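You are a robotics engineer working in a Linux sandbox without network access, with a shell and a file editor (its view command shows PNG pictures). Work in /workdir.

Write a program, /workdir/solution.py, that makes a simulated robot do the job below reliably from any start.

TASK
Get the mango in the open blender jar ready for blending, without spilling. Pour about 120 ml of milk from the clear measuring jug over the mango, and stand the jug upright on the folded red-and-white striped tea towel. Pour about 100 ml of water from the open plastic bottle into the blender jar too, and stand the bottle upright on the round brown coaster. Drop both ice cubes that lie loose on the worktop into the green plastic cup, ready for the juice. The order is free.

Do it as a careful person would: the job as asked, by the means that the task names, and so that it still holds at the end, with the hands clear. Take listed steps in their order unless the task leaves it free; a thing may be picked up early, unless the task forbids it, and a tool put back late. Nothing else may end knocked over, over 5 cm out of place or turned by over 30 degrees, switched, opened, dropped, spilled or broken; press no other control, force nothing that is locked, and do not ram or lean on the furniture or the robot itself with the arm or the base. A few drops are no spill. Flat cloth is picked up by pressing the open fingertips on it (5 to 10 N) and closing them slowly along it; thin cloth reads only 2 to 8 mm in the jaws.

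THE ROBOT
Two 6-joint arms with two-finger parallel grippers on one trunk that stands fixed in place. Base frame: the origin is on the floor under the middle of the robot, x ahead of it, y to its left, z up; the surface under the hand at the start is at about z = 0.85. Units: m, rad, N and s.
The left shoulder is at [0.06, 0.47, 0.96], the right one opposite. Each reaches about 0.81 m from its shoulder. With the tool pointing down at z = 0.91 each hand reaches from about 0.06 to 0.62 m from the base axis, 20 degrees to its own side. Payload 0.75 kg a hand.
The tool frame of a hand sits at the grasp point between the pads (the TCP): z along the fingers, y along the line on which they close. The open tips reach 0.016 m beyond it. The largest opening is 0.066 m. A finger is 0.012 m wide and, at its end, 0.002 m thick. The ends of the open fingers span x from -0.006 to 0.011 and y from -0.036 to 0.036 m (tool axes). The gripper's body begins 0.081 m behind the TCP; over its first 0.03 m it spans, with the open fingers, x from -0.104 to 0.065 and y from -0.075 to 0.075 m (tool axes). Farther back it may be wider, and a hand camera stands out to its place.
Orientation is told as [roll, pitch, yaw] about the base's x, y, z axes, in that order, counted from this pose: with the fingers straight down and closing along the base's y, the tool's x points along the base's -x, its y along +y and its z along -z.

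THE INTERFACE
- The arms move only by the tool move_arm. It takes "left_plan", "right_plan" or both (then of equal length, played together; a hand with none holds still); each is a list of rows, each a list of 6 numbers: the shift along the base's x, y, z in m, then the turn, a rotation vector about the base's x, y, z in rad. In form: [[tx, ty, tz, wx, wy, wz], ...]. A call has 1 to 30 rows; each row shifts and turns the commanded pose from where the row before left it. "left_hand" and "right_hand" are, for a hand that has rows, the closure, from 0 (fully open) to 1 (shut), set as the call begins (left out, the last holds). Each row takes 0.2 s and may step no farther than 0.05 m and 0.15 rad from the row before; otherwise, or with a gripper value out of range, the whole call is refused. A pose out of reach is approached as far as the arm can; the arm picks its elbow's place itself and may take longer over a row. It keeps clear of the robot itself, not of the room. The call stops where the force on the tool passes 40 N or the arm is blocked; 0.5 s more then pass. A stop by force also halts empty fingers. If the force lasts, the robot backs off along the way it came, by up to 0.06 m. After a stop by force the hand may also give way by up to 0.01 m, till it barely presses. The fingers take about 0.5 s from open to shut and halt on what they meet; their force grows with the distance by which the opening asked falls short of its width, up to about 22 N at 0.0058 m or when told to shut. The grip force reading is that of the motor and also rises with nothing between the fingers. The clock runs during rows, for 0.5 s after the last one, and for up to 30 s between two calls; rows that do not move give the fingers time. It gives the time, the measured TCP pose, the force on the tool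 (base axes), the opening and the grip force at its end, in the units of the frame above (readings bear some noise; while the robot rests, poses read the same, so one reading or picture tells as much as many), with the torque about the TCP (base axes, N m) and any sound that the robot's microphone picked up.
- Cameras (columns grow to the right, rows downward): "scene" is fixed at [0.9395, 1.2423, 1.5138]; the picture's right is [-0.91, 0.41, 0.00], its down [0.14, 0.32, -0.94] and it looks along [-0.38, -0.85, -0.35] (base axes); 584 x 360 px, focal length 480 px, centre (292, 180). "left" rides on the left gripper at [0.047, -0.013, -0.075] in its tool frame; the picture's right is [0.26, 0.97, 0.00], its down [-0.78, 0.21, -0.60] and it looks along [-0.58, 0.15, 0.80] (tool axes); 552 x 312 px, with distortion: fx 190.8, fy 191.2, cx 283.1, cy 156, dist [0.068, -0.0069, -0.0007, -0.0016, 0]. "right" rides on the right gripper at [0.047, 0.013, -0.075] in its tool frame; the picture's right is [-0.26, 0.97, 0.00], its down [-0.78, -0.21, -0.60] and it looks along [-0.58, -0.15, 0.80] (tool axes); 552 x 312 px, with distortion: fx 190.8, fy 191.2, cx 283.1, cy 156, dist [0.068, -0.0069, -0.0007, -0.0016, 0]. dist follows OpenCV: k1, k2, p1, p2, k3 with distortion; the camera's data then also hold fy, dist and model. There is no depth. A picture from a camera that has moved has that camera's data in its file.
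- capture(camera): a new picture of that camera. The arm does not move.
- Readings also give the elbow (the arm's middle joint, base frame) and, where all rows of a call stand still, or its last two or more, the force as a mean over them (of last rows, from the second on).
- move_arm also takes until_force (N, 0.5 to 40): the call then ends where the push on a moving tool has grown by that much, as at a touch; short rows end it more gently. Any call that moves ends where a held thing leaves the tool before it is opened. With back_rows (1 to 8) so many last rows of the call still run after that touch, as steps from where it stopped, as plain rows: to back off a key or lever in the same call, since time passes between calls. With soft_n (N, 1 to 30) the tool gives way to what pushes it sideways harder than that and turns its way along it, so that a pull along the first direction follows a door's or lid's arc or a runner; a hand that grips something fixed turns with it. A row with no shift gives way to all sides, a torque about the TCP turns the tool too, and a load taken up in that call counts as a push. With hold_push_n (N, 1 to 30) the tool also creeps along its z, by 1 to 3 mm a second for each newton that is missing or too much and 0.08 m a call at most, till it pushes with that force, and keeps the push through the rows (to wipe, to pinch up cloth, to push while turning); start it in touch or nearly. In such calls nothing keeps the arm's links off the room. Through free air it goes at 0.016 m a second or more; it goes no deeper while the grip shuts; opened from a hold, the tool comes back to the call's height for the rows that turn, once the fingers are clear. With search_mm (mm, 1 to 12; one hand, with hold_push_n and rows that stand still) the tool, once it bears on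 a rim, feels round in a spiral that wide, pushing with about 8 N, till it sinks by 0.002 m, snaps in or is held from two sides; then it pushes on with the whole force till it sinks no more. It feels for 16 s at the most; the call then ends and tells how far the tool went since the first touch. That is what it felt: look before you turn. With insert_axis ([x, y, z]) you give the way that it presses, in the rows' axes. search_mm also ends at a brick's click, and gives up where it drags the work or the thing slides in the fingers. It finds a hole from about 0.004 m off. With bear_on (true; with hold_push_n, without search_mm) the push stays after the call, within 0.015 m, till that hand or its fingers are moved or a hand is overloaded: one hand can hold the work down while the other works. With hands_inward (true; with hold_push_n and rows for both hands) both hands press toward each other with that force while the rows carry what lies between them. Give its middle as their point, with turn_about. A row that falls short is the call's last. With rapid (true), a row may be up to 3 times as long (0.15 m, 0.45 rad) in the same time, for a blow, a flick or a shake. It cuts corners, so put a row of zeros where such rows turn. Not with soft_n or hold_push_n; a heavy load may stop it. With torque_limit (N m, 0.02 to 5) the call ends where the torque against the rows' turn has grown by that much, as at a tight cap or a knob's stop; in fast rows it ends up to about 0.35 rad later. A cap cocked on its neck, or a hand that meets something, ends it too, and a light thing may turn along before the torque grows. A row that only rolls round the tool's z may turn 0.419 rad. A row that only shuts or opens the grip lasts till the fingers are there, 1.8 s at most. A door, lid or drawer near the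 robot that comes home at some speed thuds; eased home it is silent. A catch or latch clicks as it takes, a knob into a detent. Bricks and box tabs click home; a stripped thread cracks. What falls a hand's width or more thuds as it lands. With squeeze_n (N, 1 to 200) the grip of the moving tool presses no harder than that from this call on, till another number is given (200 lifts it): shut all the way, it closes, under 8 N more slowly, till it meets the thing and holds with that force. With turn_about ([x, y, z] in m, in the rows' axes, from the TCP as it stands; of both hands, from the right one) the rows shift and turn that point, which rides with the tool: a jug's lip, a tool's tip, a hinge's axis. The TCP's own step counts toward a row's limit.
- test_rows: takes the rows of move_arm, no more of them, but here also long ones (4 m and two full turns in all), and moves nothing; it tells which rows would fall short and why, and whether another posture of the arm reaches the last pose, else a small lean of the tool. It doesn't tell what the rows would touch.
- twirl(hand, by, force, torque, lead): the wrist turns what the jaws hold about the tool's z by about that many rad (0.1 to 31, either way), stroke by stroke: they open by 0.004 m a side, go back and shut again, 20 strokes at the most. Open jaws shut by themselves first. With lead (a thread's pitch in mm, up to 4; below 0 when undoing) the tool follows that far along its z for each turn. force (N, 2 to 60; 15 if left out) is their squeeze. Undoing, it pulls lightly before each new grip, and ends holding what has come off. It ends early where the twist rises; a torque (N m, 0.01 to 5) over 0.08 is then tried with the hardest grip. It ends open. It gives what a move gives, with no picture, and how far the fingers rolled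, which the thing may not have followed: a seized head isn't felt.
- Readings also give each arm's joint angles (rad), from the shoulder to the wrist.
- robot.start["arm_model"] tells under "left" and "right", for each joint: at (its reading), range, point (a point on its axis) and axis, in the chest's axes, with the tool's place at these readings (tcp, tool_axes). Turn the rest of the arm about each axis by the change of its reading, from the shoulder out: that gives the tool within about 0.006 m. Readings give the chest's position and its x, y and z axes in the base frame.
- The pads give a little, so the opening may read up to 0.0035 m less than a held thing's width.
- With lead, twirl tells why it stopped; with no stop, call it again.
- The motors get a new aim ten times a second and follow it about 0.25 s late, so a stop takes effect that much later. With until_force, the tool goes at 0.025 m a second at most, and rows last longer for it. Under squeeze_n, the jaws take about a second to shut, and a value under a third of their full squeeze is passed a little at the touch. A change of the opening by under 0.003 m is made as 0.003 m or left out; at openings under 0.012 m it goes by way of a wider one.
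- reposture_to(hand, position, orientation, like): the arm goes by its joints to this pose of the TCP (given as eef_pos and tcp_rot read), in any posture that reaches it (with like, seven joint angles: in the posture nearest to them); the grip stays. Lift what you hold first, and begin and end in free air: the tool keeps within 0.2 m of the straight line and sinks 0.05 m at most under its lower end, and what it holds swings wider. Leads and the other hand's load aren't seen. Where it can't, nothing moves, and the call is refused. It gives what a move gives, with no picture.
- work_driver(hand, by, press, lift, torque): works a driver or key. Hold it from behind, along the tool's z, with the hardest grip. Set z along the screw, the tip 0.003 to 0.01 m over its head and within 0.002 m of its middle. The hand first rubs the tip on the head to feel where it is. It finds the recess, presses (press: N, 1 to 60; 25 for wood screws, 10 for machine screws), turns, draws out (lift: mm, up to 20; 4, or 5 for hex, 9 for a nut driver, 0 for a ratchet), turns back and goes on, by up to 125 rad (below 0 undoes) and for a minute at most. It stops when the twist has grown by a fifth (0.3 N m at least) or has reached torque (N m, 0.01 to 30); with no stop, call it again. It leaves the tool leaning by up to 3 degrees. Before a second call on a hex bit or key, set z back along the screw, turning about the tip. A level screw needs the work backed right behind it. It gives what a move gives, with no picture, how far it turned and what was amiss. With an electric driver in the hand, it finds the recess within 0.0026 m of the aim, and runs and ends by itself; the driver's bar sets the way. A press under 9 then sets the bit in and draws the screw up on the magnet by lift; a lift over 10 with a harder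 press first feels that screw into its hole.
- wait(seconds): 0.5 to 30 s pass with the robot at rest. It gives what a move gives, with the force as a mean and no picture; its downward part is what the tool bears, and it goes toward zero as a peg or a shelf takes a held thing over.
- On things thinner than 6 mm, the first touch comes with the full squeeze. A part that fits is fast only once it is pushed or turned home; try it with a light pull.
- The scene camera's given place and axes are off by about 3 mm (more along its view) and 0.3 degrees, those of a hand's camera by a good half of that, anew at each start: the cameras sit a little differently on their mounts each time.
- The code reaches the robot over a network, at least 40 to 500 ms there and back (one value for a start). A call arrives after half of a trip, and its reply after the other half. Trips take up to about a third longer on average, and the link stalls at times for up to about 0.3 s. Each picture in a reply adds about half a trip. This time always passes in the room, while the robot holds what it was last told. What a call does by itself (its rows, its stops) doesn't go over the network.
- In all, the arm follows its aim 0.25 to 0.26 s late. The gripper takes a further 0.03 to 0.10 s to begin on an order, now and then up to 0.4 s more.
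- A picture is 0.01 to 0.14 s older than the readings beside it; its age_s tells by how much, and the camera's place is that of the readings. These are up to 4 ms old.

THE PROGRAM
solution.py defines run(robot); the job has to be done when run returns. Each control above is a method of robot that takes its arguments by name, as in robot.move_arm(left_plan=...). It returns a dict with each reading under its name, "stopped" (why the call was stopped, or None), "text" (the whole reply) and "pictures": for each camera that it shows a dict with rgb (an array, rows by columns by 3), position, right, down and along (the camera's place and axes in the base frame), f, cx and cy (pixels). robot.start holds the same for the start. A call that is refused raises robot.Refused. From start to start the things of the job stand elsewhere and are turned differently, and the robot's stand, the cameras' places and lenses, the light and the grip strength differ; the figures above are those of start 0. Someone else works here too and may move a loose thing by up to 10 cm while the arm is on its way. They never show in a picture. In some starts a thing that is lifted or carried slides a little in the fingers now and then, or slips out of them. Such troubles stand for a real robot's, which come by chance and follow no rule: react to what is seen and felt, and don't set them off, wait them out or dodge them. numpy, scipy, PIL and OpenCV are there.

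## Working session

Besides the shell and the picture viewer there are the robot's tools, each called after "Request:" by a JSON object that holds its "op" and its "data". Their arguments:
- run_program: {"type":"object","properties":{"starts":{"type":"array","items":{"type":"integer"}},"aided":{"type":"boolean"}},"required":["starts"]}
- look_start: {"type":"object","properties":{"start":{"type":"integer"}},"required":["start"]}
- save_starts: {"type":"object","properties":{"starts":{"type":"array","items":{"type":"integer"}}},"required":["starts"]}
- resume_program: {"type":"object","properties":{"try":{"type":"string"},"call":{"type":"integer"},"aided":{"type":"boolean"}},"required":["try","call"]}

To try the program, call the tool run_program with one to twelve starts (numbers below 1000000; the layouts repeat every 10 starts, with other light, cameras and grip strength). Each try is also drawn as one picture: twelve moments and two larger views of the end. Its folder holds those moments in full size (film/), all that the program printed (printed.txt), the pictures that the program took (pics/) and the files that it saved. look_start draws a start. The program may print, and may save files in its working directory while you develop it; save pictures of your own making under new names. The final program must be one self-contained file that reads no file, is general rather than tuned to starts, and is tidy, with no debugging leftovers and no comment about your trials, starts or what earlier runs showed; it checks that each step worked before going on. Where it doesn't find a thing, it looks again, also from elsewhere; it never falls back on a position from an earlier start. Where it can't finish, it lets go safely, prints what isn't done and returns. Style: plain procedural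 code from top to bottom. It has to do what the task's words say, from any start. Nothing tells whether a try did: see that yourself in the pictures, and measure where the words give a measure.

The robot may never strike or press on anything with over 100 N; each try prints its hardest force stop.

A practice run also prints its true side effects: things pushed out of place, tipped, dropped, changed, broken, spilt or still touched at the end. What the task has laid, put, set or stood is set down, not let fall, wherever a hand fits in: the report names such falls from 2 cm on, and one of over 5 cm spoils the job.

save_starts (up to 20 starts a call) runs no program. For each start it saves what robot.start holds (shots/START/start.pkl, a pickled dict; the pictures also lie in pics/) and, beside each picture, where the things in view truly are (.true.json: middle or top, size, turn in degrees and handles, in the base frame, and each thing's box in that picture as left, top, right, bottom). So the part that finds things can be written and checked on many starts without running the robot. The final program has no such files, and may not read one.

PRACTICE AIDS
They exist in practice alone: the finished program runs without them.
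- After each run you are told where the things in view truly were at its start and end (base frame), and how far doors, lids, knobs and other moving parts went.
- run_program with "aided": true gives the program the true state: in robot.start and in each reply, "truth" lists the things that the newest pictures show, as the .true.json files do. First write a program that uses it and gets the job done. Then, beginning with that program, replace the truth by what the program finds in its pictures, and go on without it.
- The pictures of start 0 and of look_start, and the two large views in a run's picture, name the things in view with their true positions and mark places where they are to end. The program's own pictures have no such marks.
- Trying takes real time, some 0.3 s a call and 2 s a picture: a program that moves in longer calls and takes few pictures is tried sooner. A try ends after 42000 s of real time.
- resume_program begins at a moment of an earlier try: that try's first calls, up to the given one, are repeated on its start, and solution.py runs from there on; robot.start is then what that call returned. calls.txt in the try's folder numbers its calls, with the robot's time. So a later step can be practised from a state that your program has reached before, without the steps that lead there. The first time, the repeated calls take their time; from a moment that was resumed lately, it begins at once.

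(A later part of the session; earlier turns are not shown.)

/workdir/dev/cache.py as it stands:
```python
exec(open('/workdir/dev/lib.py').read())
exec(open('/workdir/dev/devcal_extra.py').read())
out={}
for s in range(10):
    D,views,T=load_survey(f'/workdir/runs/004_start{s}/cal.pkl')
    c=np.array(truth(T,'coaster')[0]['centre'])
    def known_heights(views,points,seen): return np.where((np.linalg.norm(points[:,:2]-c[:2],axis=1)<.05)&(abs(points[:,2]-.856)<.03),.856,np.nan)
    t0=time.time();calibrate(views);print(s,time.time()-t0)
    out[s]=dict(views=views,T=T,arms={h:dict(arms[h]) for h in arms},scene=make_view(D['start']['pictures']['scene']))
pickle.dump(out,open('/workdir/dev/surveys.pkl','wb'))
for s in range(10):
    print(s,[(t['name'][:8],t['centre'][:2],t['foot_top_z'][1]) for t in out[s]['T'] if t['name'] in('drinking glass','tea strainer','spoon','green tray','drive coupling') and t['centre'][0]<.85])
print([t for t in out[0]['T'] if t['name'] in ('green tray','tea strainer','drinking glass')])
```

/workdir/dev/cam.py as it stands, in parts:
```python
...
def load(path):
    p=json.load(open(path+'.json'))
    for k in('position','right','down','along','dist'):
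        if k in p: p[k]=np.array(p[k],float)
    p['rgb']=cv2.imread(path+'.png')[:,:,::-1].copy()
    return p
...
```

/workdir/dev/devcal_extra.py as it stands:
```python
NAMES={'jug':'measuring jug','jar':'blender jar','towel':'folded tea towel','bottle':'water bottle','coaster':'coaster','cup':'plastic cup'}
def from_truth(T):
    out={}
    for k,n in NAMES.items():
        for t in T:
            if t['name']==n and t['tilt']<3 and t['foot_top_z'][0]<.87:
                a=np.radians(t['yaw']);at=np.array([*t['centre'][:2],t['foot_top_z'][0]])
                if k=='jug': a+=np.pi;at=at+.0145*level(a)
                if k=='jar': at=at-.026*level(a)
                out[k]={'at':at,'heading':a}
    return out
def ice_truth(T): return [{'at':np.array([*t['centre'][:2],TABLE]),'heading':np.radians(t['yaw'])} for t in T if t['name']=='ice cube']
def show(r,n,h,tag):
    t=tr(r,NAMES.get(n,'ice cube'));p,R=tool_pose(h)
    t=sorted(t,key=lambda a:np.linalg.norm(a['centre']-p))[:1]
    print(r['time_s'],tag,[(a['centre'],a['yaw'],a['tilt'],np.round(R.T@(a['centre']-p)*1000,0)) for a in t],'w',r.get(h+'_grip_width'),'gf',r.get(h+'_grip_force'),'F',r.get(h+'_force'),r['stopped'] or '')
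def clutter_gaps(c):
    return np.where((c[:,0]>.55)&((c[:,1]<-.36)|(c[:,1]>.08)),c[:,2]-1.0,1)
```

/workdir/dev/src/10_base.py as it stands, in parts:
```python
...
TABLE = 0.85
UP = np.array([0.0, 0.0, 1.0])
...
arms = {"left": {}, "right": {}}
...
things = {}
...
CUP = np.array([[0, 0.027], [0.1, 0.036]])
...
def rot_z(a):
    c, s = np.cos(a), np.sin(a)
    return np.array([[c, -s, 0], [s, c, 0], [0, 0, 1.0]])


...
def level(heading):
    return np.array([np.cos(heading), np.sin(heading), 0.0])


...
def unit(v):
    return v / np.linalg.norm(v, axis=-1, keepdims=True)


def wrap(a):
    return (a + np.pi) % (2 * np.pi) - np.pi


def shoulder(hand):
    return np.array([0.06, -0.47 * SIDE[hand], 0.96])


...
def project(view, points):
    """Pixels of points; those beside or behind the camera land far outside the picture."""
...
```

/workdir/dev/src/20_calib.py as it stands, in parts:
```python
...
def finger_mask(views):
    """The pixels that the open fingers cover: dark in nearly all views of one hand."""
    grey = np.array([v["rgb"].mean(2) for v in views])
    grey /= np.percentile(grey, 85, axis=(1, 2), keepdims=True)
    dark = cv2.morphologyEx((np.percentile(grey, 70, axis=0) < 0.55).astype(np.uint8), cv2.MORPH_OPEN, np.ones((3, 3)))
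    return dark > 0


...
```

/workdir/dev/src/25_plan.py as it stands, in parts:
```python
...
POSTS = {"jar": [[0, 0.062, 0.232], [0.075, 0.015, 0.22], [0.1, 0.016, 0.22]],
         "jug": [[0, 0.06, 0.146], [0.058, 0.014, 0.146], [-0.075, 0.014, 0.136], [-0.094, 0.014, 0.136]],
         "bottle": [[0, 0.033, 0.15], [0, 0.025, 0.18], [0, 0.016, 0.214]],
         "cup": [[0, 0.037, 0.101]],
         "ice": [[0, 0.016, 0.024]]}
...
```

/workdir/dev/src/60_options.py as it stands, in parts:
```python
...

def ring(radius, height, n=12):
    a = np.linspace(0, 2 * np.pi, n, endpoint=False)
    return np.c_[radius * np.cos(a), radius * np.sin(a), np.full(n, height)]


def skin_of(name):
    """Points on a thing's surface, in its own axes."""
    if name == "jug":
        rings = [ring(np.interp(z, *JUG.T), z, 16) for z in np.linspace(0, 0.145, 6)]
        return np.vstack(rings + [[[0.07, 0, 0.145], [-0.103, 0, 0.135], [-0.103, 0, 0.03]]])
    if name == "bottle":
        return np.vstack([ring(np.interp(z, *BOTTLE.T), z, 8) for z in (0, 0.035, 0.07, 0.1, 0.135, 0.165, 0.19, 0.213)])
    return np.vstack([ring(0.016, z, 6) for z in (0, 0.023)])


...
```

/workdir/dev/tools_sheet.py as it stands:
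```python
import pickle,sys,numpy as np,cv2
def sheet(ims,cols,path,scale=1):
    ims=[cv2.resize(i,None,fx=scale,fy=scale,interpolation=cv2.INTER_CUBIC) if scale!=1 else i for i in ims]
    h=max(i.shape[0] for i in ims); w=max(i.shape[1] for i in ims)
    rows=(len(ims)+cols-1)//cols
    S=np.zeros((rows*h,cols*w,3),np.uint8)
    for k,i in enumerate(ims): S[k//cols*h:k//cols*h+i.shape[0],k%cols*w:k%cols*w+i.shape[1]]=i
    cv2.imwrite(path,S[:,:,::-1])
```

View /workdir/tmp/a.png

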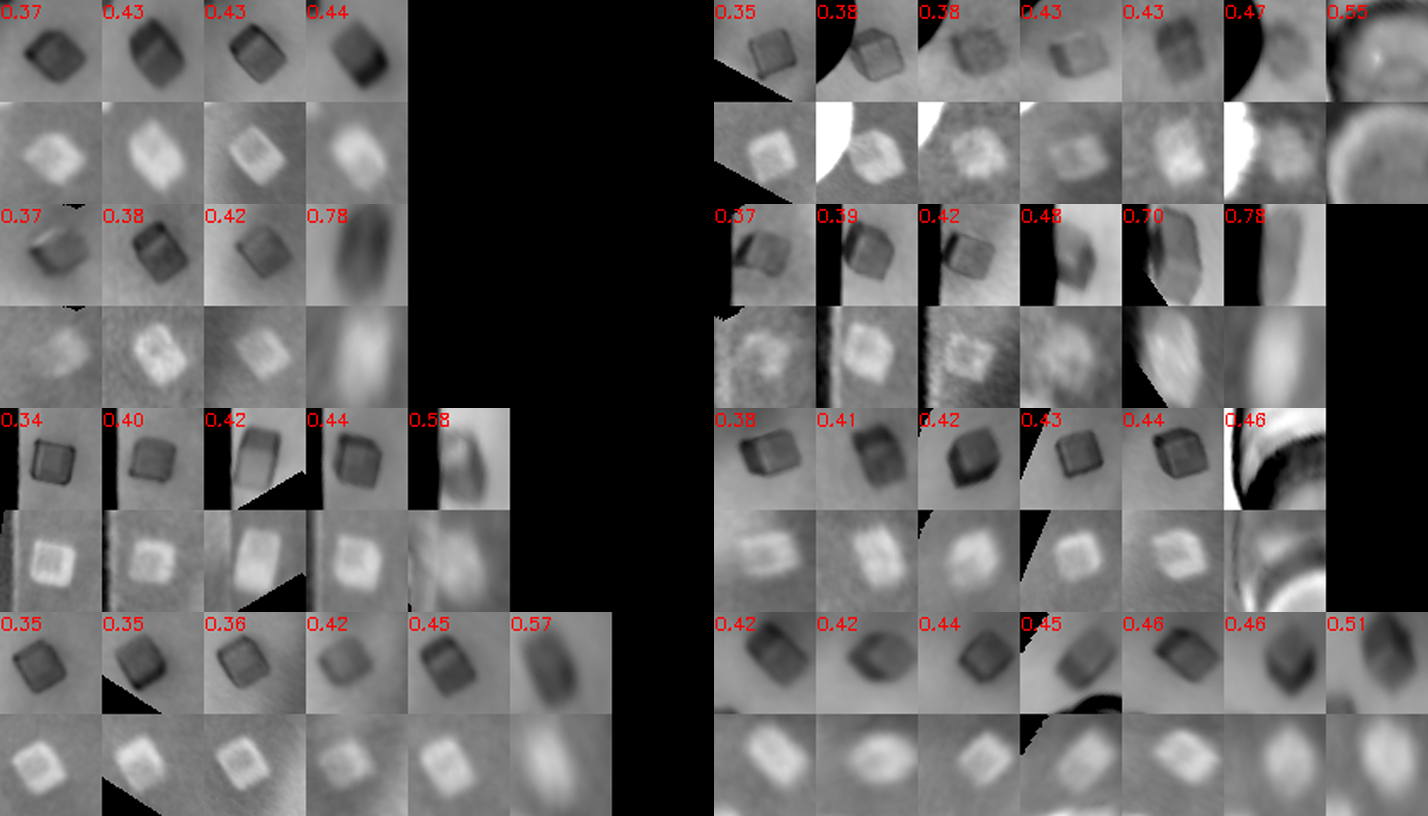

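```bash
cd /workdir/dev
cat > src/40_see.py <<'E'
# ---------------------------------------------------------------- finding things in pictures

def solid(*rings):
    return np.vstack([ring(radius, height, 36) for height, radius in rings])


def box(side, low, high):
    return np.array(list(product((-side / 2, side / 2), (-side / 2, side / 2), (low, high))))


# What each thing looks like: convex parts, each with its colour and the height up to which its outline counts.
LOOKS = {"coaster": [("cork", solid((0.001, 0.05), (0.006, 0.05)), 1)],
         "towel": [("red", box(0.157, 0.003, 0.014), 1)],
         "cup": [("green", solid(*CUP), 1)],
         "jar": [("cream", solid((0.034, 0.047), (0.105, 0.053)), 0.09), ("black", solid((0, 0.049), (0.033, 0.049)), 0.03)],
         "jug": [("cream", solid((0.004, 0.049), (0.025, 0.05)), 0.012)],
         "bottle": [("blue", solid((0.196, 0.0155), (0.2, 0.0155)), 1), ("blue", solid((0.057, 0.032), (0.1, 0.032)), 0.06)],
         "ice": [("icy", box(0.0225, 0, 0.0225), 1)]}


def ramp(values, low, high):
    return np.clip((values - low) / (high - low), 0, 1)


def colours(view):
    """How much each pixel looks like each colour, judged against the white worktop; NaN under the fingers."""
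    if "colours" not in view:
        rgb = np.log(cv2.GaussianBlur(view["rgb"].astype(np.float32), (0, 0), 0.6) + 4)
        dim, bright = np.percentile(rgb[..., 2], [60, 92])
        rgb -= np.median(rgb[(rgb[..., 2] >= dim) & (rgb[..., 2] <= bright)], axis=0)
        rgb[ndimage.binary_dilation(arms[view["hand"]]["fingers"], iterations=4)] = np.nan
        red, blue, light = rgb[..., 0] - rgb[..., 1], rgb[..., 2] - rgb[..., 1], rgb[..., 1]
        pale = ndimage.binary_erosion((np.hypot(red, blue) < 0.11) & (light > -0.55), iterations=2)
        view["colours"] = {
            "cork": ramp(red, 0.07, 0.19) * ramp(red, 0.45, 0.33) * ramp(blue, -0.12, -0.28) * ramp(blue, -0.7, -0.5),
            "red": ramp(red, 0.15, 0.45) * ramp(blue, -0.35, -0.2),
            "green": ramp(red, -0.1, -0.4) * ramp(blue, -0.1, -0.35),
            "cream": ramp(blue, -0.04, -0.14) * ramp(red, 0.18, 0.12) * ramp(red, -0.1, -0.03) * ramp(light, -1, -0.7),
            "black": ramp(light, -0.5, -1.1) * ramp(np.hypot(red, blue), 0.35, 0.2),
            "blue": ramp(blue - red, 0.06, 0.4) * ramp(blue, 0, 0.1),
            "icy": np.where(pale, 12 * (blue - red) - 5 * light, np.float32(np.nan)),
            "light": light}
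    return view["colours"]


def sample(view, image, points):
    """The image's values where this table of points shows; NaN outside it."""
    pixels = project(view, points).astype(np.float32)
    return cv2.remap(image, pixels[..., 0], pixels[..., 1], cv2.INTER_LINEAR, borderValue=(np.nan,) * 4)


def outline(eye, body):
    """Points along a convex body's outline as this eye sees it, and the outward direction at each."""
    ahead = unit(body.mean(0) - eye)
    across = unit(np.cross(ahead, [0.6, 0.48, 0.64]))
    flat = (body - eye) @ np.c_[across, np.cross(ahead, across)] / ((body - eye) @ ahead)[:, None]
    corners = cv2.convexHull(flat.astype(np.float32), returnPoints=False).ravel()
    loop = body[np.r_[corners, corners[0]]]
    length = np.r_[0, np.linalg.norm(np.diff(loop, axis=0), axis=1).cumsum()]
    points = np.array([np.interp(np.linspace(0, length[-1], 48, endpoint=False), length, c) for c in loop.T]).T
    return points, unit(np.cross(np.roll(points, -1, 0) - np.roll(points, 1, 0), points - eye))


def likeness(views, kind, at, heading, shifts, reach):
    """For each shift of the thing, how fully its colours end at its outline: up to 1."""
    total = 0
    for colour, body, top in LOOKS[kind]:
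        steps, shown = 0, 0
        for view in views:
            points, out = outline(view["t"], at + body @ rot_z(heading).T)
            keep = points[:, 2] < at[2] + top
            if keep.any():
                inner, outer = (sample(view, colours(view)[colour], (points + s * out)[keep] + shifts[:, None])
                                for s in (-reach, reach))
                weight = np.linalg.norm(view["t"] - at) ** -2
                steps += weight * np.nan_to_num(np.clip(inner - outer, -1, 1)).mean(1)
                shown += weight * np.isfinite(inner - outer).mean()
        total += steps / max(shown, 0.7 * max(np.linalg.norm(v["t"] - at) ** -2 for v in views))
    return total / len(LOOKS[kind]) + np.zeros(len(shifts))


def grid(xs, ys):
    return np.stack(np.meshgrid(xs, ys, 0.0, indexing="ij"), -1)[:, :, 0]


def in_view(views, point):
    return [v for v in views if (np.abs(project(v, point) - v["K"][:2, 2]) < v["K"][:2, 2] + 10).all()]


def fit(views, kind, at):
    """Shifts and turns the thing, in ever finer steps, to where it best fits the views."""
    views, square = in_view(views, at + LOOKS[kind][0][1].mean(0)), kind in ("towel", "ice")
    heading, score = 0.0, 0.0
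    for step, swing in ((0.005, 0.39), (0.002, 0.15), (0.0007, 0.06)) if views else ():
        step *= {"ice": 0.6, "towel": 2}.get(kind, 1)
        shifts = step * grid(range(-4, 5), range(-4, 5)).reshape(-1, 3)
        headings = heading + swing * np.arange(-2, 3) if square else [0.0]
        scores = np.array([likeness(views, kind, at, h, shifts, 0.0015 + step) for h in headings])
        i, j = np.unravel_index(scores.argmax(), scores.shape)
        at, heading, score = at + shifts[j], headings[i], scores[i, j]
    return {"at": at, "heading": heading, "score": score}


def blur(values, sigma):
    """Gaussian means that leave out NaNs, and the share of numbers in each."""
    share = ndimage.gaussian_filter(np.isfinite(values).astype(np.float32), sigma)
    return ndimage.gaussian_filter(np.nan_to_num(values), sigma) / (share + 1e-3), share


def likely_places(views, kind, floor, count):
    """The places on this grid where patches of the thing's colours and size stand out most."""
    votes = 0
    for colour, body, _ in LOOKS[kind]:
        size, total, shown = np.abs(body[:, 0]).max() / (floor[1, 0, 0] - floor[0, 0, 0]), 0, 1
        for view in views:
            values = sample(view, colours(view)[colour], floor + body.mean(0))
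            (centre, share), around = blur(values, 0.55 * size), blur(values, 1.3 * size)[0]
            weight = ramp(share, 0.5, 0.9) * (0.35 / np.linalg.norm(floor - view["t"], axis=2)) ** 2
            total, shown = total + weight * np.clip(centre - around, -0.5, 0.5), shown + weight
        votes = votes + total / shown
    peaks = (votes == ndimage.maximum_filter(votes, 7)) & (votes > 0.01)
    return floor[peaks][np.argsort(-votes[peaks])[:count]]


def search(views, kind, middle=(0.47, 0), span=(0.3, 0.62), count=3):
    """The best fits of a thing on this part of the worktop, the best first."""
    floor = grid(*[np.arange(m - s, m + s, 0.005) for m, s in zip(middle, span)]) + TABLE * UP
    return sorted((fit(views, kind, at) for at in likely_places(views, kind, floor, count)), key=lambda f: -f["score"])

E
python3 - <<'E'
import re
a=open('/workdir/dev/src/60_options.py').read()
r=a[a.index('def ring('):a.index('def skin_of')]
open('/workdir/dev/src/60_options.py','w').write(a.replace(r,''))
b=open('/workdir/dev/src/10_base.py').read()
open('/workdir/dev/src/10_base.py','w').write(b.replace('def shoulder(hand)',r+'def shoulder(hand)'))
E
cat > t_see.py <<'E'
exec(open('/workdir/dev/lib.py').read())
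exec(open('/workdir/dev/devcal_extra.py').read())
S=pickle.load(open('/workdir/dev/surveys.pkl','rb'))
kinds=sys.argv[1:] or list(LOOKS)
for k in kinds:
  t0=time.time();print(k)
  for s in S:
    arms.update(S[s]['arms']);V=S[s]['views'];th=from_truth(S[s]['T'])
    F=search(V,k,count=6 if k=='ice' else 3);T=ice_truth(S[s]['T']) if k=='ice' else [th[k]]
    o=''
    for f in F:
        t=min(T,key=lambda t:np.linalg.norm(t['at']-f['at']));e=(f['at']-t['at'])[:2]*1000
        o+=(' %.2f(%.1f,%.1f'%(f['score'],*e)+(',%.0f°)'%(np.degrees(wrap(4*(f['heading']-t['heading'])))/4) if k in('ice','towel') else ')')) if np.linalg.norm(e)<20 else ' %.2f[%.2f,%.2f]'%(f['score'],*f['at'][:2])
    print('  ',s,o)
  print('   time',(time.time()-t0)/len(S))
E
python3 t_see.py
```

```text
coaster
   0  0.55(0.4,3.4) 0.04[0.62,0.08] 0.04[0.55,0.06]
   1  0.64(5.7,2.3) 0.03[0.61,-0.02] 0.02[0.63,0.18]
   2  0.67(6.0,-2.3) 0.03[0.68,0.07] 0.03[0.60,-0.15]
   3  0.61(-4.6,-0.7) 0.04[0.67,0.16] 0.02[0.54,-0.02]
   4  0.67(-2.0,-0.3) 0.03[0.65,0.03] 0.02[0.68,0.16]
   5  0.66(-1.7,1.7) 0.03[0.67,0.07] 0.02[0.54,-0.06]
   6  0.46(3.7,-3.7) 0.02[0.65,0.02] 0.02[0.68,0.16]
   7  0.53(-4.6,2.4) 0.03[0.67,0.17] 0.02[0.64,0.03]
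   8  0.50(-8.6,-0.3) 0.03[0.65,-0.10] 0.02[0.59,0.00]
   9  0.55(11.7,-3.0) 0.04[0.62,-0.03] 0.02[0.61,0.17]
   time 0.524045991897583
towel
   0  0.35(3.6,2.0,1°)
   1  0.36(-18.4,-4.0,-1°)
   2  0.38[0.57,-0.25]
   3  0.33(-6.6,-2.0,0°)
   4  0.38(3.8,-1.8,-0°)
   5  0.35(-2.0,2.4,0°)
   6  0.29[0.67,-0.25]
   7  0.33(-5.6,-17.6,1°)
   8  0.33[0.59,-0.32]
   9  0.32[0.56,-0.27]
   time 0.3388413190841675
cup
   0  0.48(2.3,1.6) 0.02[0.60,0.52] 0.02[0.57,0.44]
   1  0.58(4.0,2.0) 0.05[0.64,0.55] 0.01[0.56,0.36]
   2  0.40(2.3,-3.7) 0.02[0.64,0.50] 0.01[0.55,0.35]
   3  0.68(-5.6,0.7) 0.03[0.61,0.55] 0.02[0.56,0.39]
   4  0.50(1.7,-1.0) 0.03[0.66,0.50] 0.02[0.59,0.35]
   5  0.57(0.0,0.4) 0.02[0.57,0.36] 0.02[0.51,0.33]
   6  0.35(2.0,-4.0) 0.02[0.66,0.55] 0.02[0.62,0.40]
   7  0.32(-3.3,-0.4) 0.02[0.64,0.48] 0.01[0.56,0.42]
   8  0.41(-7.4,0.3) 0.03[0.56,0.29] 0.03[0.62,0.46]
   9  0.46(4.6,-4.0) 0.04[0.65,0.54] 0.01[0.55,0.39]
   time 0.1814626693725586
jar
   0  0.47(0.8,1.4) 0.14[0.62,0.46] 0.11[0.31,-0.15]
   1  0.41(0.8,-2.3) 0.09[0.28,-0.25] 0.06[0.59,0.38]
   2  0.51(2.3,-6.7) 0.08[0.33,-0.25] 0.07[0.59,0.34]
   3  0.47(-6.3,-1.3) 0.10[0.30,-0.17] 0.04[0.61,0.37]
   4  0.54(0.1,-2.0) 0.12[0.36,-0.26] 0.06[0.63,0.34]
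   5  0.53(-0.6,-0.6) 0.10[0.33,-0.26] 0.07[0.58,0.34]
   6  0.45(0.8,-5.7) 0.10[0.38,-0.16] 0.06[0.64,0.38]
   7  0.41(-5.6,0.8) 0.10[0.35,-0.22] 0.05[0.63,0.39]
   8  0.49(-9.2,-0.7) 0.11[0.29,-0.34] 0.10[0.61,0.31]
   9  0.47(5.1,-8.3) 0.10[0.33,-0.23] 0.06[0.60,0.38]
   time 0.40595760345458987
jug
   0  0.41(4.0,2.7) 0.24[0.65,0.47] 0.14[0.51,0.10]
   1  0.39(-0.2,0.1) 0.21[0.65,0.41] 0.20[0.51,0.06]
   2  0.46(-0.1,-3.6) 0.18[0.64,0.36] 0.15[0.50,-0.02]
   3  0.31(-5.3,2.5) 0.19[0.63,0.41] 0.13[0.50,0.04]
   4  0.48(1.8,-0.0) 0.21[0.69,0.36] 0.14[0.55,-0.02]
   5  0.54(0.8,1.0) 0.14[0.65,0.36] 0.12[0.49,0.02]
   6  0.45(2.3,-3.2) 0.24[0.69,0.41] 0.14[0.55,0.03]
   7  0.43(-4.0,2.1) 0.24[0.68,0.42] 0.15[0.55,0.06]
   8  0.39(-6.7,3.0) 0.19[0.63,0.31] 0.14[0.49,-0.07]
   9  0.44(-0.5,-5.7) 0.24[0.66,0.40] 0.14[0.51,0.05]
   time 0.19976606369018554
bottle
   0  0.22(2.0,4.3) 0.07[0.59,-0.48] 0.07[0.64,-0.40]
   1  0.30(7.4,2.4) 0.08[0.62,-0.44] 0.05[0.80,-0.57]
   2  0.19(5.3,-3.4) 0.09[0.62,-0.46] 0.07[0.80,-0.62]
   3  0.22(-4.6,-1.3) 0.09[0.80,-0.55] 0.09[0.61,-0.43]
   4  0.31(-0.7,-0.3) 0.08[0.64,-0.45] 0.06[0.60,-0.53]
   5  0.29(-1.0,1.4) 0.11[0.58,-0.53] 0.06[0.80,-0.59]
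   6  0.08[0.61,0.52] 0.08[0.64,-0.44] 0.06[0.44,-0.62]
   7  0.35(-3.3,0.7) 0.08[0.64,-0.42] 0.07[0.59,-0.51]
   8  0.20(-7.6,1.0) 0.10[0.80,-0.64] 0.08[0.61,-0.47]
   9  0.12[0.57,-0.52] 0.09[0.62,-0.45] 0.08[0.80,-0.56]
   time 0.2642388343811035
ice
   0  0.66(1.4,1.6,3°) 0.62(2.2,1.8,-2°) 0.50[0.22,-0.00] 0.50[0.22,-0.02] 0.50[0.22,0.12] 0.34[0.31,0.01]
   1  0.57[0.22,-0.09] 0.51[0.22,-0.09] 0.47(4.0,0.8,-2°) 0.33[0.53,0.44] 0.22[0.35,-0.37] 0.21[0.31,0.03]
   2  0.63[0.22,-0.14] 0.53[0.30,0.62] 0.51[0.22,-0.11] 0.50(3.8,-2.2,1°) 0.44[0.22,-0.01] 0.43[0.22,-0.00]
   3  0.55(-5.2,0.2,-2°) 0.46[0.21,0.19] 0.40[0.21,-0.24] 0.29[0.29,-0.01] 0.24[0.35,-0.37] 0.20[0.39,0.23]
   4  0.56(0.2,-2.0,-4°) 0.33[0.26,0.32] 0.31[0.26,0.15] 0.31[0.41,-0.42] 0.28[0.26,0.05] 0.26[0.26,0.02]
   5  0.64(-0.8,1.2,4°) 0.49[0.22,0.16] 0.49[0.22,0.16] 0.37[0.22,0.04] 0.31[0.22,-0.00] 0.31[0.35,-0.42]
   6  0.55(4.2,-3.6,-4°) 0.41(3.8,-5.0,2°) 0.33[0.27,0.32] 0.31[0.27,0.42] 0.25[0.27,0.16] 0.22[0.27,0.03]
   7  0.49(-4.4,0.2,2°) 0.41[0.32,0.23] 0.34[0.26,0.30] 0.28[0.26,0.05] 0.27[0.26,0.04] 0.23[0.26,0.02]
   8  0.62(-7.6,0.0,0°) 0.62(-7.6,0.2,-2°) 0.60[0.21,0.04] 0.50[0.21,-0.10] 0.43[0.28,0.56] 0.37[0.21,-0.01]
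   9  0.56(9.4,-3.6,2°) 0.52(8.4,-4.0,0°) 0.46[0.22,-0.14] 0.33[0.22,-0.00] 0.33[0.30,-0.02] 0.30[0.28,0.32]
   time 0.6749909162521363
```

```bash
cd /workdir/dev; cat > /tmp/a9.py <<'E'
exec(open('/workdir/dev/lib.py').read())
exec(open('/workdir/dev/devcal_extra.py').read())
S=pickle.load(open('/workdir/dev/surveys.pkl','rb'))
out=[]
for s in (6,9,2,7):
    arms.update(S[s]['arms']);V=S[s]['views'];c=from_truth(S[s]['T'])['bottle']['at']+[.003,-.002,0]
    W=[v for v in V if np.isfinite(sample(v,colours(v)['blue'],(c+np.array([[[0,0,.06],[0,0,.2]]])))).any()]
    for v in sorted(W,key=lambda v:np.linalg.norm(v['t']-c))[:5]:
        u=project(v,c+np.array([[0,0,.06],[0,0,.2]]));m=u.mean(0);M=np.array([[1.5,0,105-1.5*m[0]],[0,1.5,105-1.5*m[1]]])
        a=cv2.warpAffine(v['rgb'],M,(210,210),flags=cv2.INTER_CUBIC);b=cv2.warpAffine(np.nan_to_num(colours(v)['blue'],nan=.2)*255,M,(210,210))
        out.append(np.vstack([a,np.dstack([b]*3).astype(np.uint8)]))
sheet(out[:14],7,'/workdir/tmp/a.png')
E
python3 /tmp/a9.py && echo ok
```

```text
ok
```

View /workdir/tmp/a.png

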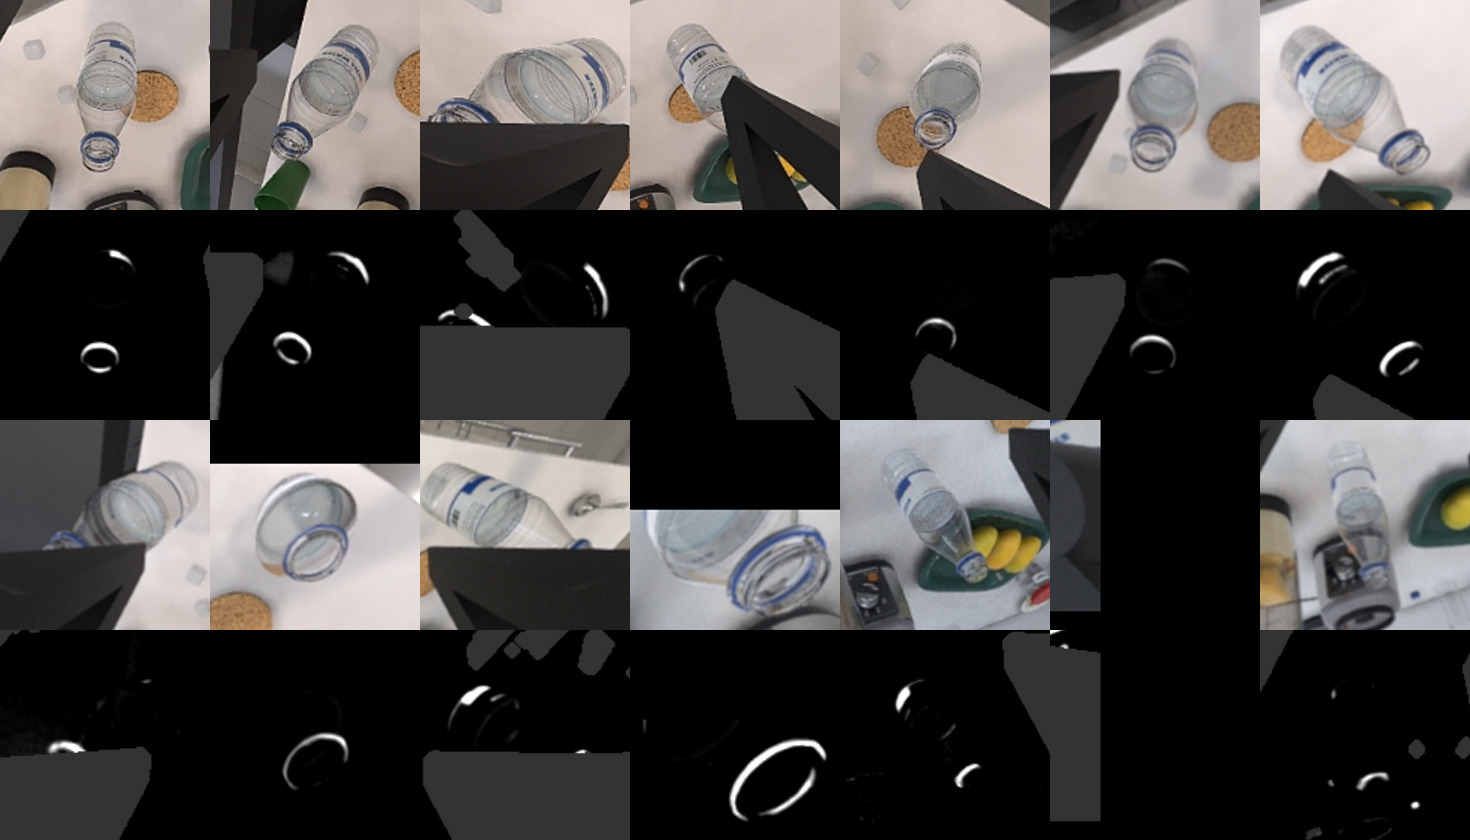

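```bash
cd /workdir/dev; python3 - <<'E'
p='/workdir/dev/src/40_see.py';a=open(p).read()
old=a[a.index('def likeness'):a.index('def grid')]
new='''def likeness(views, kind, at, heading, shifts, reach):
    """For each shift of the thing, how fully its colours end at its outline: up to 1."""
    weights, total = [np.linalg.norm(view["t"] - at) ** -2 for view in views], np.zeros(len(shifts))
    offsets = reach * np.array([-1, -0.65, -0.3, 0.3, 0.65, 1])[:, None, None]
    for colour, body, top in LOOKS[kind]:
        steps, shown = 0, 0
        for view, weight in zip(views, weights):
            points, out = outline(view["t"], at + body @ rot_z(heading).T)
            across = (points + offsets * out)[:, points[:, 2] < at[2] + top]
            if across.size:
                values = sample(view, colours(view)[colour], across.reshape(-1, 3) + shifts[:, None])
                inner, outer = values.reshape(len(shifts), 2, 3, -1).max(2).swapaxes(0, 1)
                steps += weight * np.nan_to_num(np.clip(inner - outer, -1, 1)).mean(1)
                shown += weight * np.isfinite(sample(view, colours(view)["light"], across)).mean()
        total += steps / max(shown, 0.7 * max(weights))
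    return total / len(LOOKS[kind])


'''
a=a.replace(old,new)
a=a.replace('ramp(blue - red, 0.06, 0.4) * ramp(blue, 0, 0.1)','ramp(blue - red, 0.06, 0.28) * ramp(blue, 0, 0.08)')
a=a.replace('"red": ramp(red, 0.15, 0.45) * ramp(blue, -0.35, -0.2),','"red": ndimage.grey_closing(ramp(red, 0.15, 0.45) * ramp(blue, -0.35, -0.2), 9),')
a=a.replace("        rgb[ndimage.binary_dilation(arms[view[\"hand\"]][\"fingers\"], iterations=4)] = np.nan\n","")
a=a.replace('''        view["colours"] = {
''','''        maps = {
''').replace('''            "light": light}
''','''            "light": light}
        covered = ndimage.binary_dilation(arms[view["hand"]]["fingers"], iterations=4)
        view["colours"] = {name: np.where(covered, np.float32(np.nan), m) for name, m in maps.items()}
''')
a=a.replace("    votes = 0\n","    votes = 1\n").replace("votes = votes + total / shown","votes = votes * np.maximum(total / shown, 0)").replace("(votes > 0.01)","(votes > 0)")
a=a.replace('''(centre, share), around = blur(values, 0.55 * size), blur(values, 1.3 * size)[0]
            weight = ramp(share, 0.5, 0.9) *''','''(centre, share), (around, wider) = blur(values, 0.55 * size), blur(values, 1.3 * size)
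            weight = ramp(np.minimum(share, wider + 0.15), 0.6, 0.95) *''')
open(p,'w').write(a)
p='/workdir/dev/src/20_calib.py';a=open(p).read()
a=a.replace('''    return dark > 0
''','''    patches = ndimage.label(dark)[0]
    return (dark > 0) & (np.bincount(patches.ravel())[patches] > 5000)
''')
open(p,'w').write(a)
E
sed -i '/^for s in range(10):$/{N;/print(s,\[/d}' cache.py; sed -i '$d' cache.py; python3 cache.py >/dev/null; python3 t_see.py towel bottle ice jug
```

```text
towel
   0  0.33(4.4,2.4,1°) 0.01[0.45,0.53] 0.00[0.59,0.26]
   1  0.30(-15.8,-3.0,-1°) 0.01[0.34,0.40] 0.01[0.70,0.11]
   2  0.32(1.0,-7.0,2°) 0.01[0.33,0.40] 0.01[0.71,0.13]
   3  0.31(-7.0,-2.0,0°) 0.01[0.69,0.11] 0.01[0.43,0.37]
   4  0.32(3.8,0.0,-0°) 0.32(3.4,0.4,-0°) 0.01[0.78,0.11]
   5  0.34(-1.6,0.6,0°) 0.01[0.41,0.32] 0.01[0.60,0.13]
   6  0.22[0.67,-0.25] 0.01[0.75,0.10] 0.01[0.44,0.35]
   7  0.30(-9.6,-0.4,1°) 0.01[0.74,0.11] 0.01[0.40,0.45]
   8  0.28(-7.2,4.4,1°) 0.01[0.42,0.39] 0.01[0.69,-0.00]
   9  0.24(-1.6,-8.6,-1°) 0.01[0.46,0.41] 0.01[0.71,0.10]
   time 1.4685374975204468
bottle
   0  0.26(1.7,4.0) 0.08[0.43,-0.59] 0.03[0.75,-0.47]
   1  0.34(5.7,3.0) 0.06[0.43,-0.61] 0.03[0.73,-0.51]
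   2  0.23(5.0,-4.0) 0.06[0.80,-0.62] 0.04[0.73,-0.54]
   3  0.28(-4.7,-2.0) 0.06[0.42,-0.61] 0.04[0.72,-0.50]
   4  0.31(-1.0,0.3) 0.04[0.77,-0.53] 0.02[0.62,0.32]
   5  0.34(-1.3,0.3) 0.05[0.66,0.56] 0.05[0.73,-0.53]
   6  0.26(3.7,-4.0) 0.06[0.45,-0.61] 0.03[0.75,-0.50]
   7  0.36(-4.3,1.0) 0.05[0.68,0.59] 0.04[0.75,-0.49]
   8  0.24(-8.3,0.0) 0.08[0.80,-0.64] 0.03[0.78,-0.57]
   9  0.31(11.0,-2.7) 0.08[0.42,-0.62] 0.02[0.49,-0.59]
   time 0.3649308443069458
ice
   0  0.46(2.2,1.8,1°) 0.45(1.8,1.6,-1°) 0.22[0.22,-0.08] 0.18[0.35,-0.32] 0.17[0.22,-0.01] 0.16[0.22,-0.01]
   1  0.34(4.0,1.2,-2°) 0.24[0.22,-0.16] 0.16[0.35,-0.37] 0.16[0.36,0.22] 0.09[0.54,0.43] 0.04[0.30,0.03]
   2  0.36(3.4,-1.8,-3°) 0.26[0.30,0.62] 0.24[0.35,-0.42] 0.23[0.22,-0.08] 0.20[0.22,0.00] 0.20[0.22,-0.00]
   3  0.32(-4.8,-0.2,-2°) 0.21[0.21,0.19] 0.19[0.21,-0.24] 0.18[0.35,-0.37] 0.12[0.39,0.23] 0.04[0.29,-0.01]
   4  0.45(0.2,-1.2,-0°) 0.24[0.41,-0.42] 0.18[0.26,-0.18] 0.18[0.26,0.16] 0.15[0.26,0.05] 0.14[0.26,0.30]
   5  0.48(-1.2,0.4,4°) 0.34[0.29,0.62] 0.25[0.22,0.16] 0.24[0.35,-0.42] 0.22[0.22,0.04] 0.16[0.22,0.02]
   6  0.39(4.0,-4.0,-0°) 0.30(3.8,-5.4,-2°) 0.17[0.27,0.42] 0.15[0.27,0.07] 0.15[0.27,0.16] 0.13[0.27,0.32]
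   7  0.33(-4.2,0.4,1°) 0.32(-4.0,1.0,-6°) 0.23[0.32,0.24] 0.20[0.26,0.29] 0.17[0.26,0.06] 0.15[0.26,0.02]
   8  0.45(-7.2,0.2,1°) 0.43(-7.2,0.2,0°) 0.28[0.21,0.03] 0.23[0.34,-0.47] 0.22[0.21,0.16] 0.20[0.28,0.56]
   9  0.38(9.2,-4.8,-3°) 0.37(9.8,-4.2,1°) 0.24[0.27,0.34] 0.19[0.22,-0.12] 0.15[0.22,-0.01] 0.08[0.29,-0.01]
   time 1.5054596424102784
jug
   0  0.30(4.0,1.4) 0.18[0.65,0.47] 0.11[0.51,0.11]
   1  0.27(-0.8,0.4) 0.15[0.65,0.41] 0.14[0.51,0.06]
   2  0.33(-1.1,-3.6) 0.12[0.64,0.36] 0.10[0.50,-0.02]
   3  0.22(-6.6,-0.5) 0.14[0.64,0.41] 0.08[0.49,0.02]
   4  0.34(1.5,0.8) 0.15[0.69,0.36] 0.09[0.55,-0.01]
   5  0.41(-0.2,1.0) 0.13[0.63,0.37] 0.08[0.49,0.02]
   6  0.31(1.3,-3.2) 0.17[0.69,0.41] 0.10[0.55,0.03]
   7  0.26(-4.9,2.7) 0.17[0.68,0.42] 0.10[0.55,0.05]
   8  0.29(-6.7,3.0) 0.14[0.62,0.31] 0.10[0.48,-0.07]
   9  0.29(-1.1,-6.7) 0.17[0.66,0.40] 0.10[0.51,0.05]
   time 0.24721989631652833
```

```bash
cd /workdir/dev; cat > /tmp/b1.py <<'E'
exec(open('/workdir/dev/lib.py').read())
exec(open('/workdir/dev/devcal_extra.py').read())
S=pickle.load(open('/workdir/dev/surveys.pkl','rb'))
out=[]
for s in (0,3,6,8):
    arms.update(S[s]['arms']);V=S[s]['views'];things.clear()
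    for k in LOOKS:
        if k!='ice': things[k]=search(V,k,count=1)[0]
    floor=grid(np.arange(.1,.9,.01),np.arange(-.8,.8,.01))+TABLE*UP
    zs=np.arange(.02,.17,.015);P=np.concatenate([floor+z*UP for z in zs]);free=0;busy=0;top=0;n=0
    for v in V:
        c=colours(v);L=np.nan_to_num(c['light'],nan=-2)
        fine=np.abs(ndimage.gaussian_laplace(L,1.3));thr=max(4*np.median(fine[np.isfinite(c['icy'])]),.006)
        bare=np.isfinite(c['icy'])&(fine<thr)
        known=np.zeros(L.shape,np.uint8)
        for k,t in things.items():
            posts=POSTS.get(k,[[0,.12 if k=='towel' else .05,.015]])
            for along,r,h in posts:
                u=project(v,t['at']+along*level(-np.pi/2 if k=='jar' else 0)*(k!='jug')+solid((0,r+.004),(h,r+.004)));u=u[u[:,0]>-999]
                if len(u)>2: cv2.fillConvexPoly(known,cv2.convexHull(u.astype(np.int32)),1)
        blind=(known>0)|np.isnan(c['light'])
        d=ndimage.distance_transform_edt(bare).astype(np.float32);d2=ndimage.distance_transform_edt(bare|ndimage.binary_dilation(blind,iterations=4)).astype(np.float32)
        rng=np.linalg.norm(P-v['t'],axis=2);rad=190*.008/rng
        free=free+((sample(v,d,P)>rad)&(rng<.55));busy=busy+((sample(v,d2,P)<rad)&(rng<.7))
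        pale=sample(v,np.where(np.isnan(c['light']),np.nan,np.isfinite(c['icy'])).astype(np.float32),floor);top=top+np.nan_to_num(pale);n=n+np.isfinite(pale)
    occ=((free==0)&(busy>=2)).reshape(len(zs),*floor.shape[:2])
    H=(occ*zs[:,None,None]).max(0)
    im=cv2.applyColorMap((H/.17*255).astype(np.uint8),cv2.COLORMAP_JET)[...,::-1].copy();im[H==0]=255
    im=cv2.resize(im,None,fx=4,fy=4,interpolation=cv2.INTER_NEAREST)
    for t in S[s]['T']:
        if 'mango' not in t['name']: cv2.putText(im,'+'+t['name'].split()[-1][:5],(int((t['centre'][1]+.8)*400)-3,int((t['centre'][0]-.1)*400)+5),0,.4,(0,0,0))
    out.append(im)
    if s in (3,6): out.append(np.dstack([cv2.resize((top/np.maximum(n,1)*255).astype(np.uint8),None,fx=4,fy=4,interpolation=cv2.INTER_NEAREST)]*3))
sheet(out,2,'/workdir/tmp/a.png')
E
python3 /tmp/b1.py && echo ok
```

```text
ok
```

View /workdir/tmp/a.png

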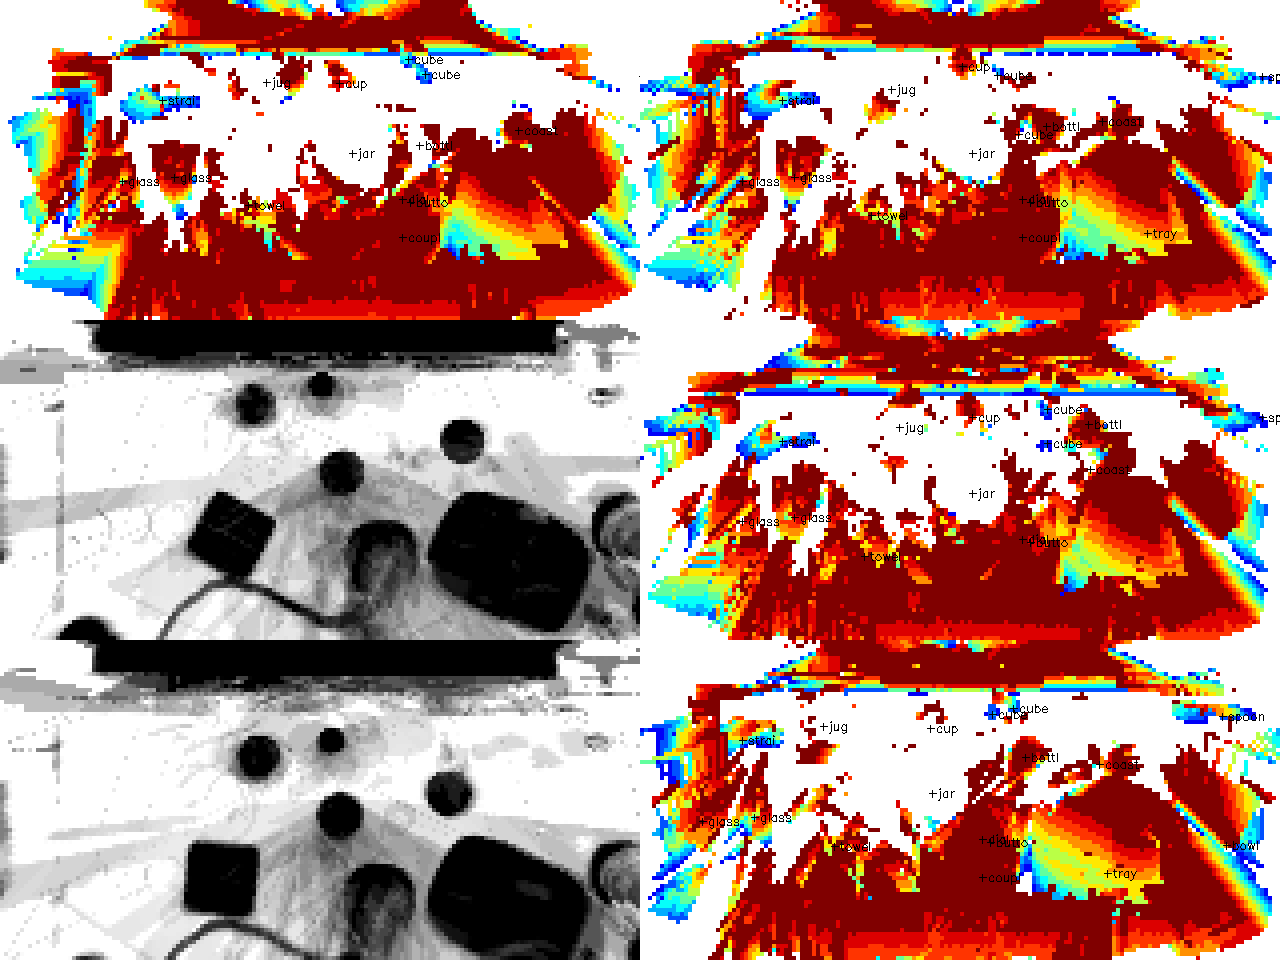

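```bash
cd /workdir/dev
cat > /tmp/b2.py <<'E'
exec(open('/workdir/dev/lib.py').read())
exec(open('/workdir/dev/devcal_extra.py').read())
S=pickle.load(open('/workdir/dev/surveys.pkl','rb'))
for s in S:
    arms.update(S[s]['arms']);V=S[s]['views'];things.clear()
    for k in LOOKS:
        if k!='ice': things[k]=search(V,k,count=1)[0]
    floor=grid(np.arange(.12,.4,.004),np.arange(-.4,.4,.01))+TABLE*UP
    pale=sum(np.isfinite(sample(v,colours(v)['icy'],floor)) for v in V)/np.maximum(sum(np.isfinite(sample(v,colours(v)['light'],floor)) for v in V),1)
    m=np.median(pale,axis=1);k=np.nonzero(m<.7)[0];edge=floor[k.max(),0,0]
    if s in(0,6):print(m.round(1)[10:50])
    T=ice_truth(S[s]['T']);o='%.3f %.3f '%(edge,edge-things['jar']['at'][0])
    F=search(V,'ice',(edge+.16,things['jar']['at'][1]),(.155,.38),10)
    for f in F:
        if any(np.linalg.norm(f['at']-t['at'])<{'towel':.1,'jug':.06,'jar':.06,'coaster':.055}.get(k,.04) for k,t in things.items()): continue
        t=min(T,key=lambda t:np.linalg.norm(t['at']-f['at']));e=(f['at']-t['at'])[:2]*1000
        o+=' %.2f(%.1f,%.1f)'%(f['score'],*e) if np.linalg.norm(e)<20 else ' %.2f[%.2f,%.2f]'%(f['score'],*f['at'][:2]) if f['score']>.08 else ''
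    print(s,o)
E
python3 /tmp/b2.py
```

```text
[0.  0.  0.  0.  0.  0.  0.  0.  0.  0.  0.  0.  0.2 0.3 0.3 0.3 0.3 0.6 0.8 0.8 0.9 0.9 0.9 0.9 0.9 0.9 0.9 0.9 0.8 0.8 0.8 0.8 0.7 0.7 0.8 0.8 0.8 0.8 0.7 0.7]
0 0.228 -0.253  0.46(2.4,1.9) 0.45(2.0,1.9) 0.16[0.22,-0.01] 0.11[0.31,-0.09]
1 0.232 -0.249  0.34(4.2,1.3) 0.23(6.0,2.5) 0.14[0.29,-0.20] 0.09[0.54,0.43] 0.09[0.32,-0.31]
2 0.224 -0.258  0.36(3.4,-1.9) 0.32(2.8,-2.3) 0.31[0.22,0.16] 0.28[0.22,0.14] 0.22[0.22,-0.06] 0.21[0.22,0.35] 0.20[0.22,-0.00] 0.17[0.22,0.24] 0.12[0.22,0.30]
3 0.224 -0.247  0.32(-4.6,-0.4) 0.21(-4.8,-0.4) 0.14[0.39,0.22] 0.12[0.39,0.23] 0.10[0.40,0.19] 0.08[0.34,-0.12]
4 0.380 -0.146  0.08[0.60,0.28]
5 0.228 -0.250  0.48(-1.0,0.7) 0.36(-0.4,0.5)
[0.  0.  0.  0.  0.  0.  0.  0.  0.2 0.2 0.2 0.2 0.2 0.2 0.2 0.2 0.4 0.5 0.5 0.6 0.7 0.7 0.7 0.7 0.7 0.7 0.7 0.7 0.7 0.8 0.8 0.9 0.9 0.9 0.9 0.9 0.9 0.9 0.9 0.9]
6 0.256 -0.270  0.39(3.8,-3.9) 0.30(3.6,-5.3) 0.19[0.26,-0.21] 0.17[0.27,0.42] 0.15[0.27,0.08] 0.15[0.27,0.07] 0.15[0.27,0.16] 0.14[0.27,-0.32] 0.13[0.27,0.32] 0.08[0.59,0.36]
7 0.260 -0.261  0.22[0.26,0.10] 0.22[0.26,-0.11] 0.20[0.26,0.29] 0.16[0.26,0.04] 0.15[0.26,0.02] 0.15[0.26,-0.03] 0.14[0.26,0.19] 0.14[0.26,-0.19] 0.14[0.26,-0.23] 0.13[0.26,0.21]
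8 0.216 -0.255  0.45(-7.4,-0.3) 0.44(-7.4,0.1) 0.33[0.21,0.04] 0.26[0.21,-0.03] 0.20[0.21,-0.10] 0.13[0.38,0.13] 0.08[0.55,0.23]
9 0.232 -0.252  0.38(9.2,-4.5) 0.37(9.4,-4.5) 0.24[0.28,0.34] 0.20[0.28,0.32] 0.18[0.23,0.32] 0.17[0.23,0.40] 0.09[0.30,-0.18]
```

```bash
cd /workdir/dev; python3 - <<'E'
p='/workdir/dev/src/40_see.py';a=open(p).read()
a=a.replace('''                steps += weight * np.nan_to_num(np.clip(inner - outer, -1, 1)).mean(1)
''','''                step = np.sort(np.nan_to_num(np.clip(inner - outer, -1, 1)))
                steps += weight * (step[:, :24] if kind == "ice" else step).mean(1)  # Faint ice has to show all round.
''')
a=a.replace('''        votes = votes * np.maximum(total / shown, 0)
''','''        vote = total / shown  # What runs on sideways, like the worktop's edge, is no patch.
        votes = votes * np.maximum(vote - ndimage.grey_opening(np.maximum(vote, 0), (1, int(4 * size))), 0)
''')
open(p,'w').write(a)
E
python3 - <<'E'
a=open('/tmp/b2.py').read()
i=a.index("    floor=grid");j=a.index("    for f in F")
a=a[:i]+"    T=ice_truth(S[s]['T']);o=''\n    F=search(V,'ice',things['jar']['at'][:2]-[.12,0],(.18,.38),10)\n"+a[j:]
open('/tmp/b2.py','w').write(a.replace('>.08','>.03'))
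E
python3 /tmp/b2.py
```

```text
0  0.32(2.2,1.5) 0.28(1.8,1.5)
1  0.21(4.0,1.3) 0.12(6.0,1.1)
2  0.23(3.9,-1.5) 0.05(2.5,-2.1)
3  0.20(-4.8,-0.2) 0.09(-5.8,-1.2)
4  0.31(0.6,-1.2) 0.06(1.0,-1.2)
5  0.24(-0.2,0.7) 0.23(-0.4,0.3)
6  0.25(4.0,-3.9) 0.17(3.4,-5.3)
7  0.20(-4.6,0.9) 0.19(-4.0,0.1)
8  0.30(-7.2,-0.1) 0.30(-6.8,0.5)
9  0.29(9.0,-4.5) 0.24(9.2,-4.5) 0.03[0.28,0.32]
```

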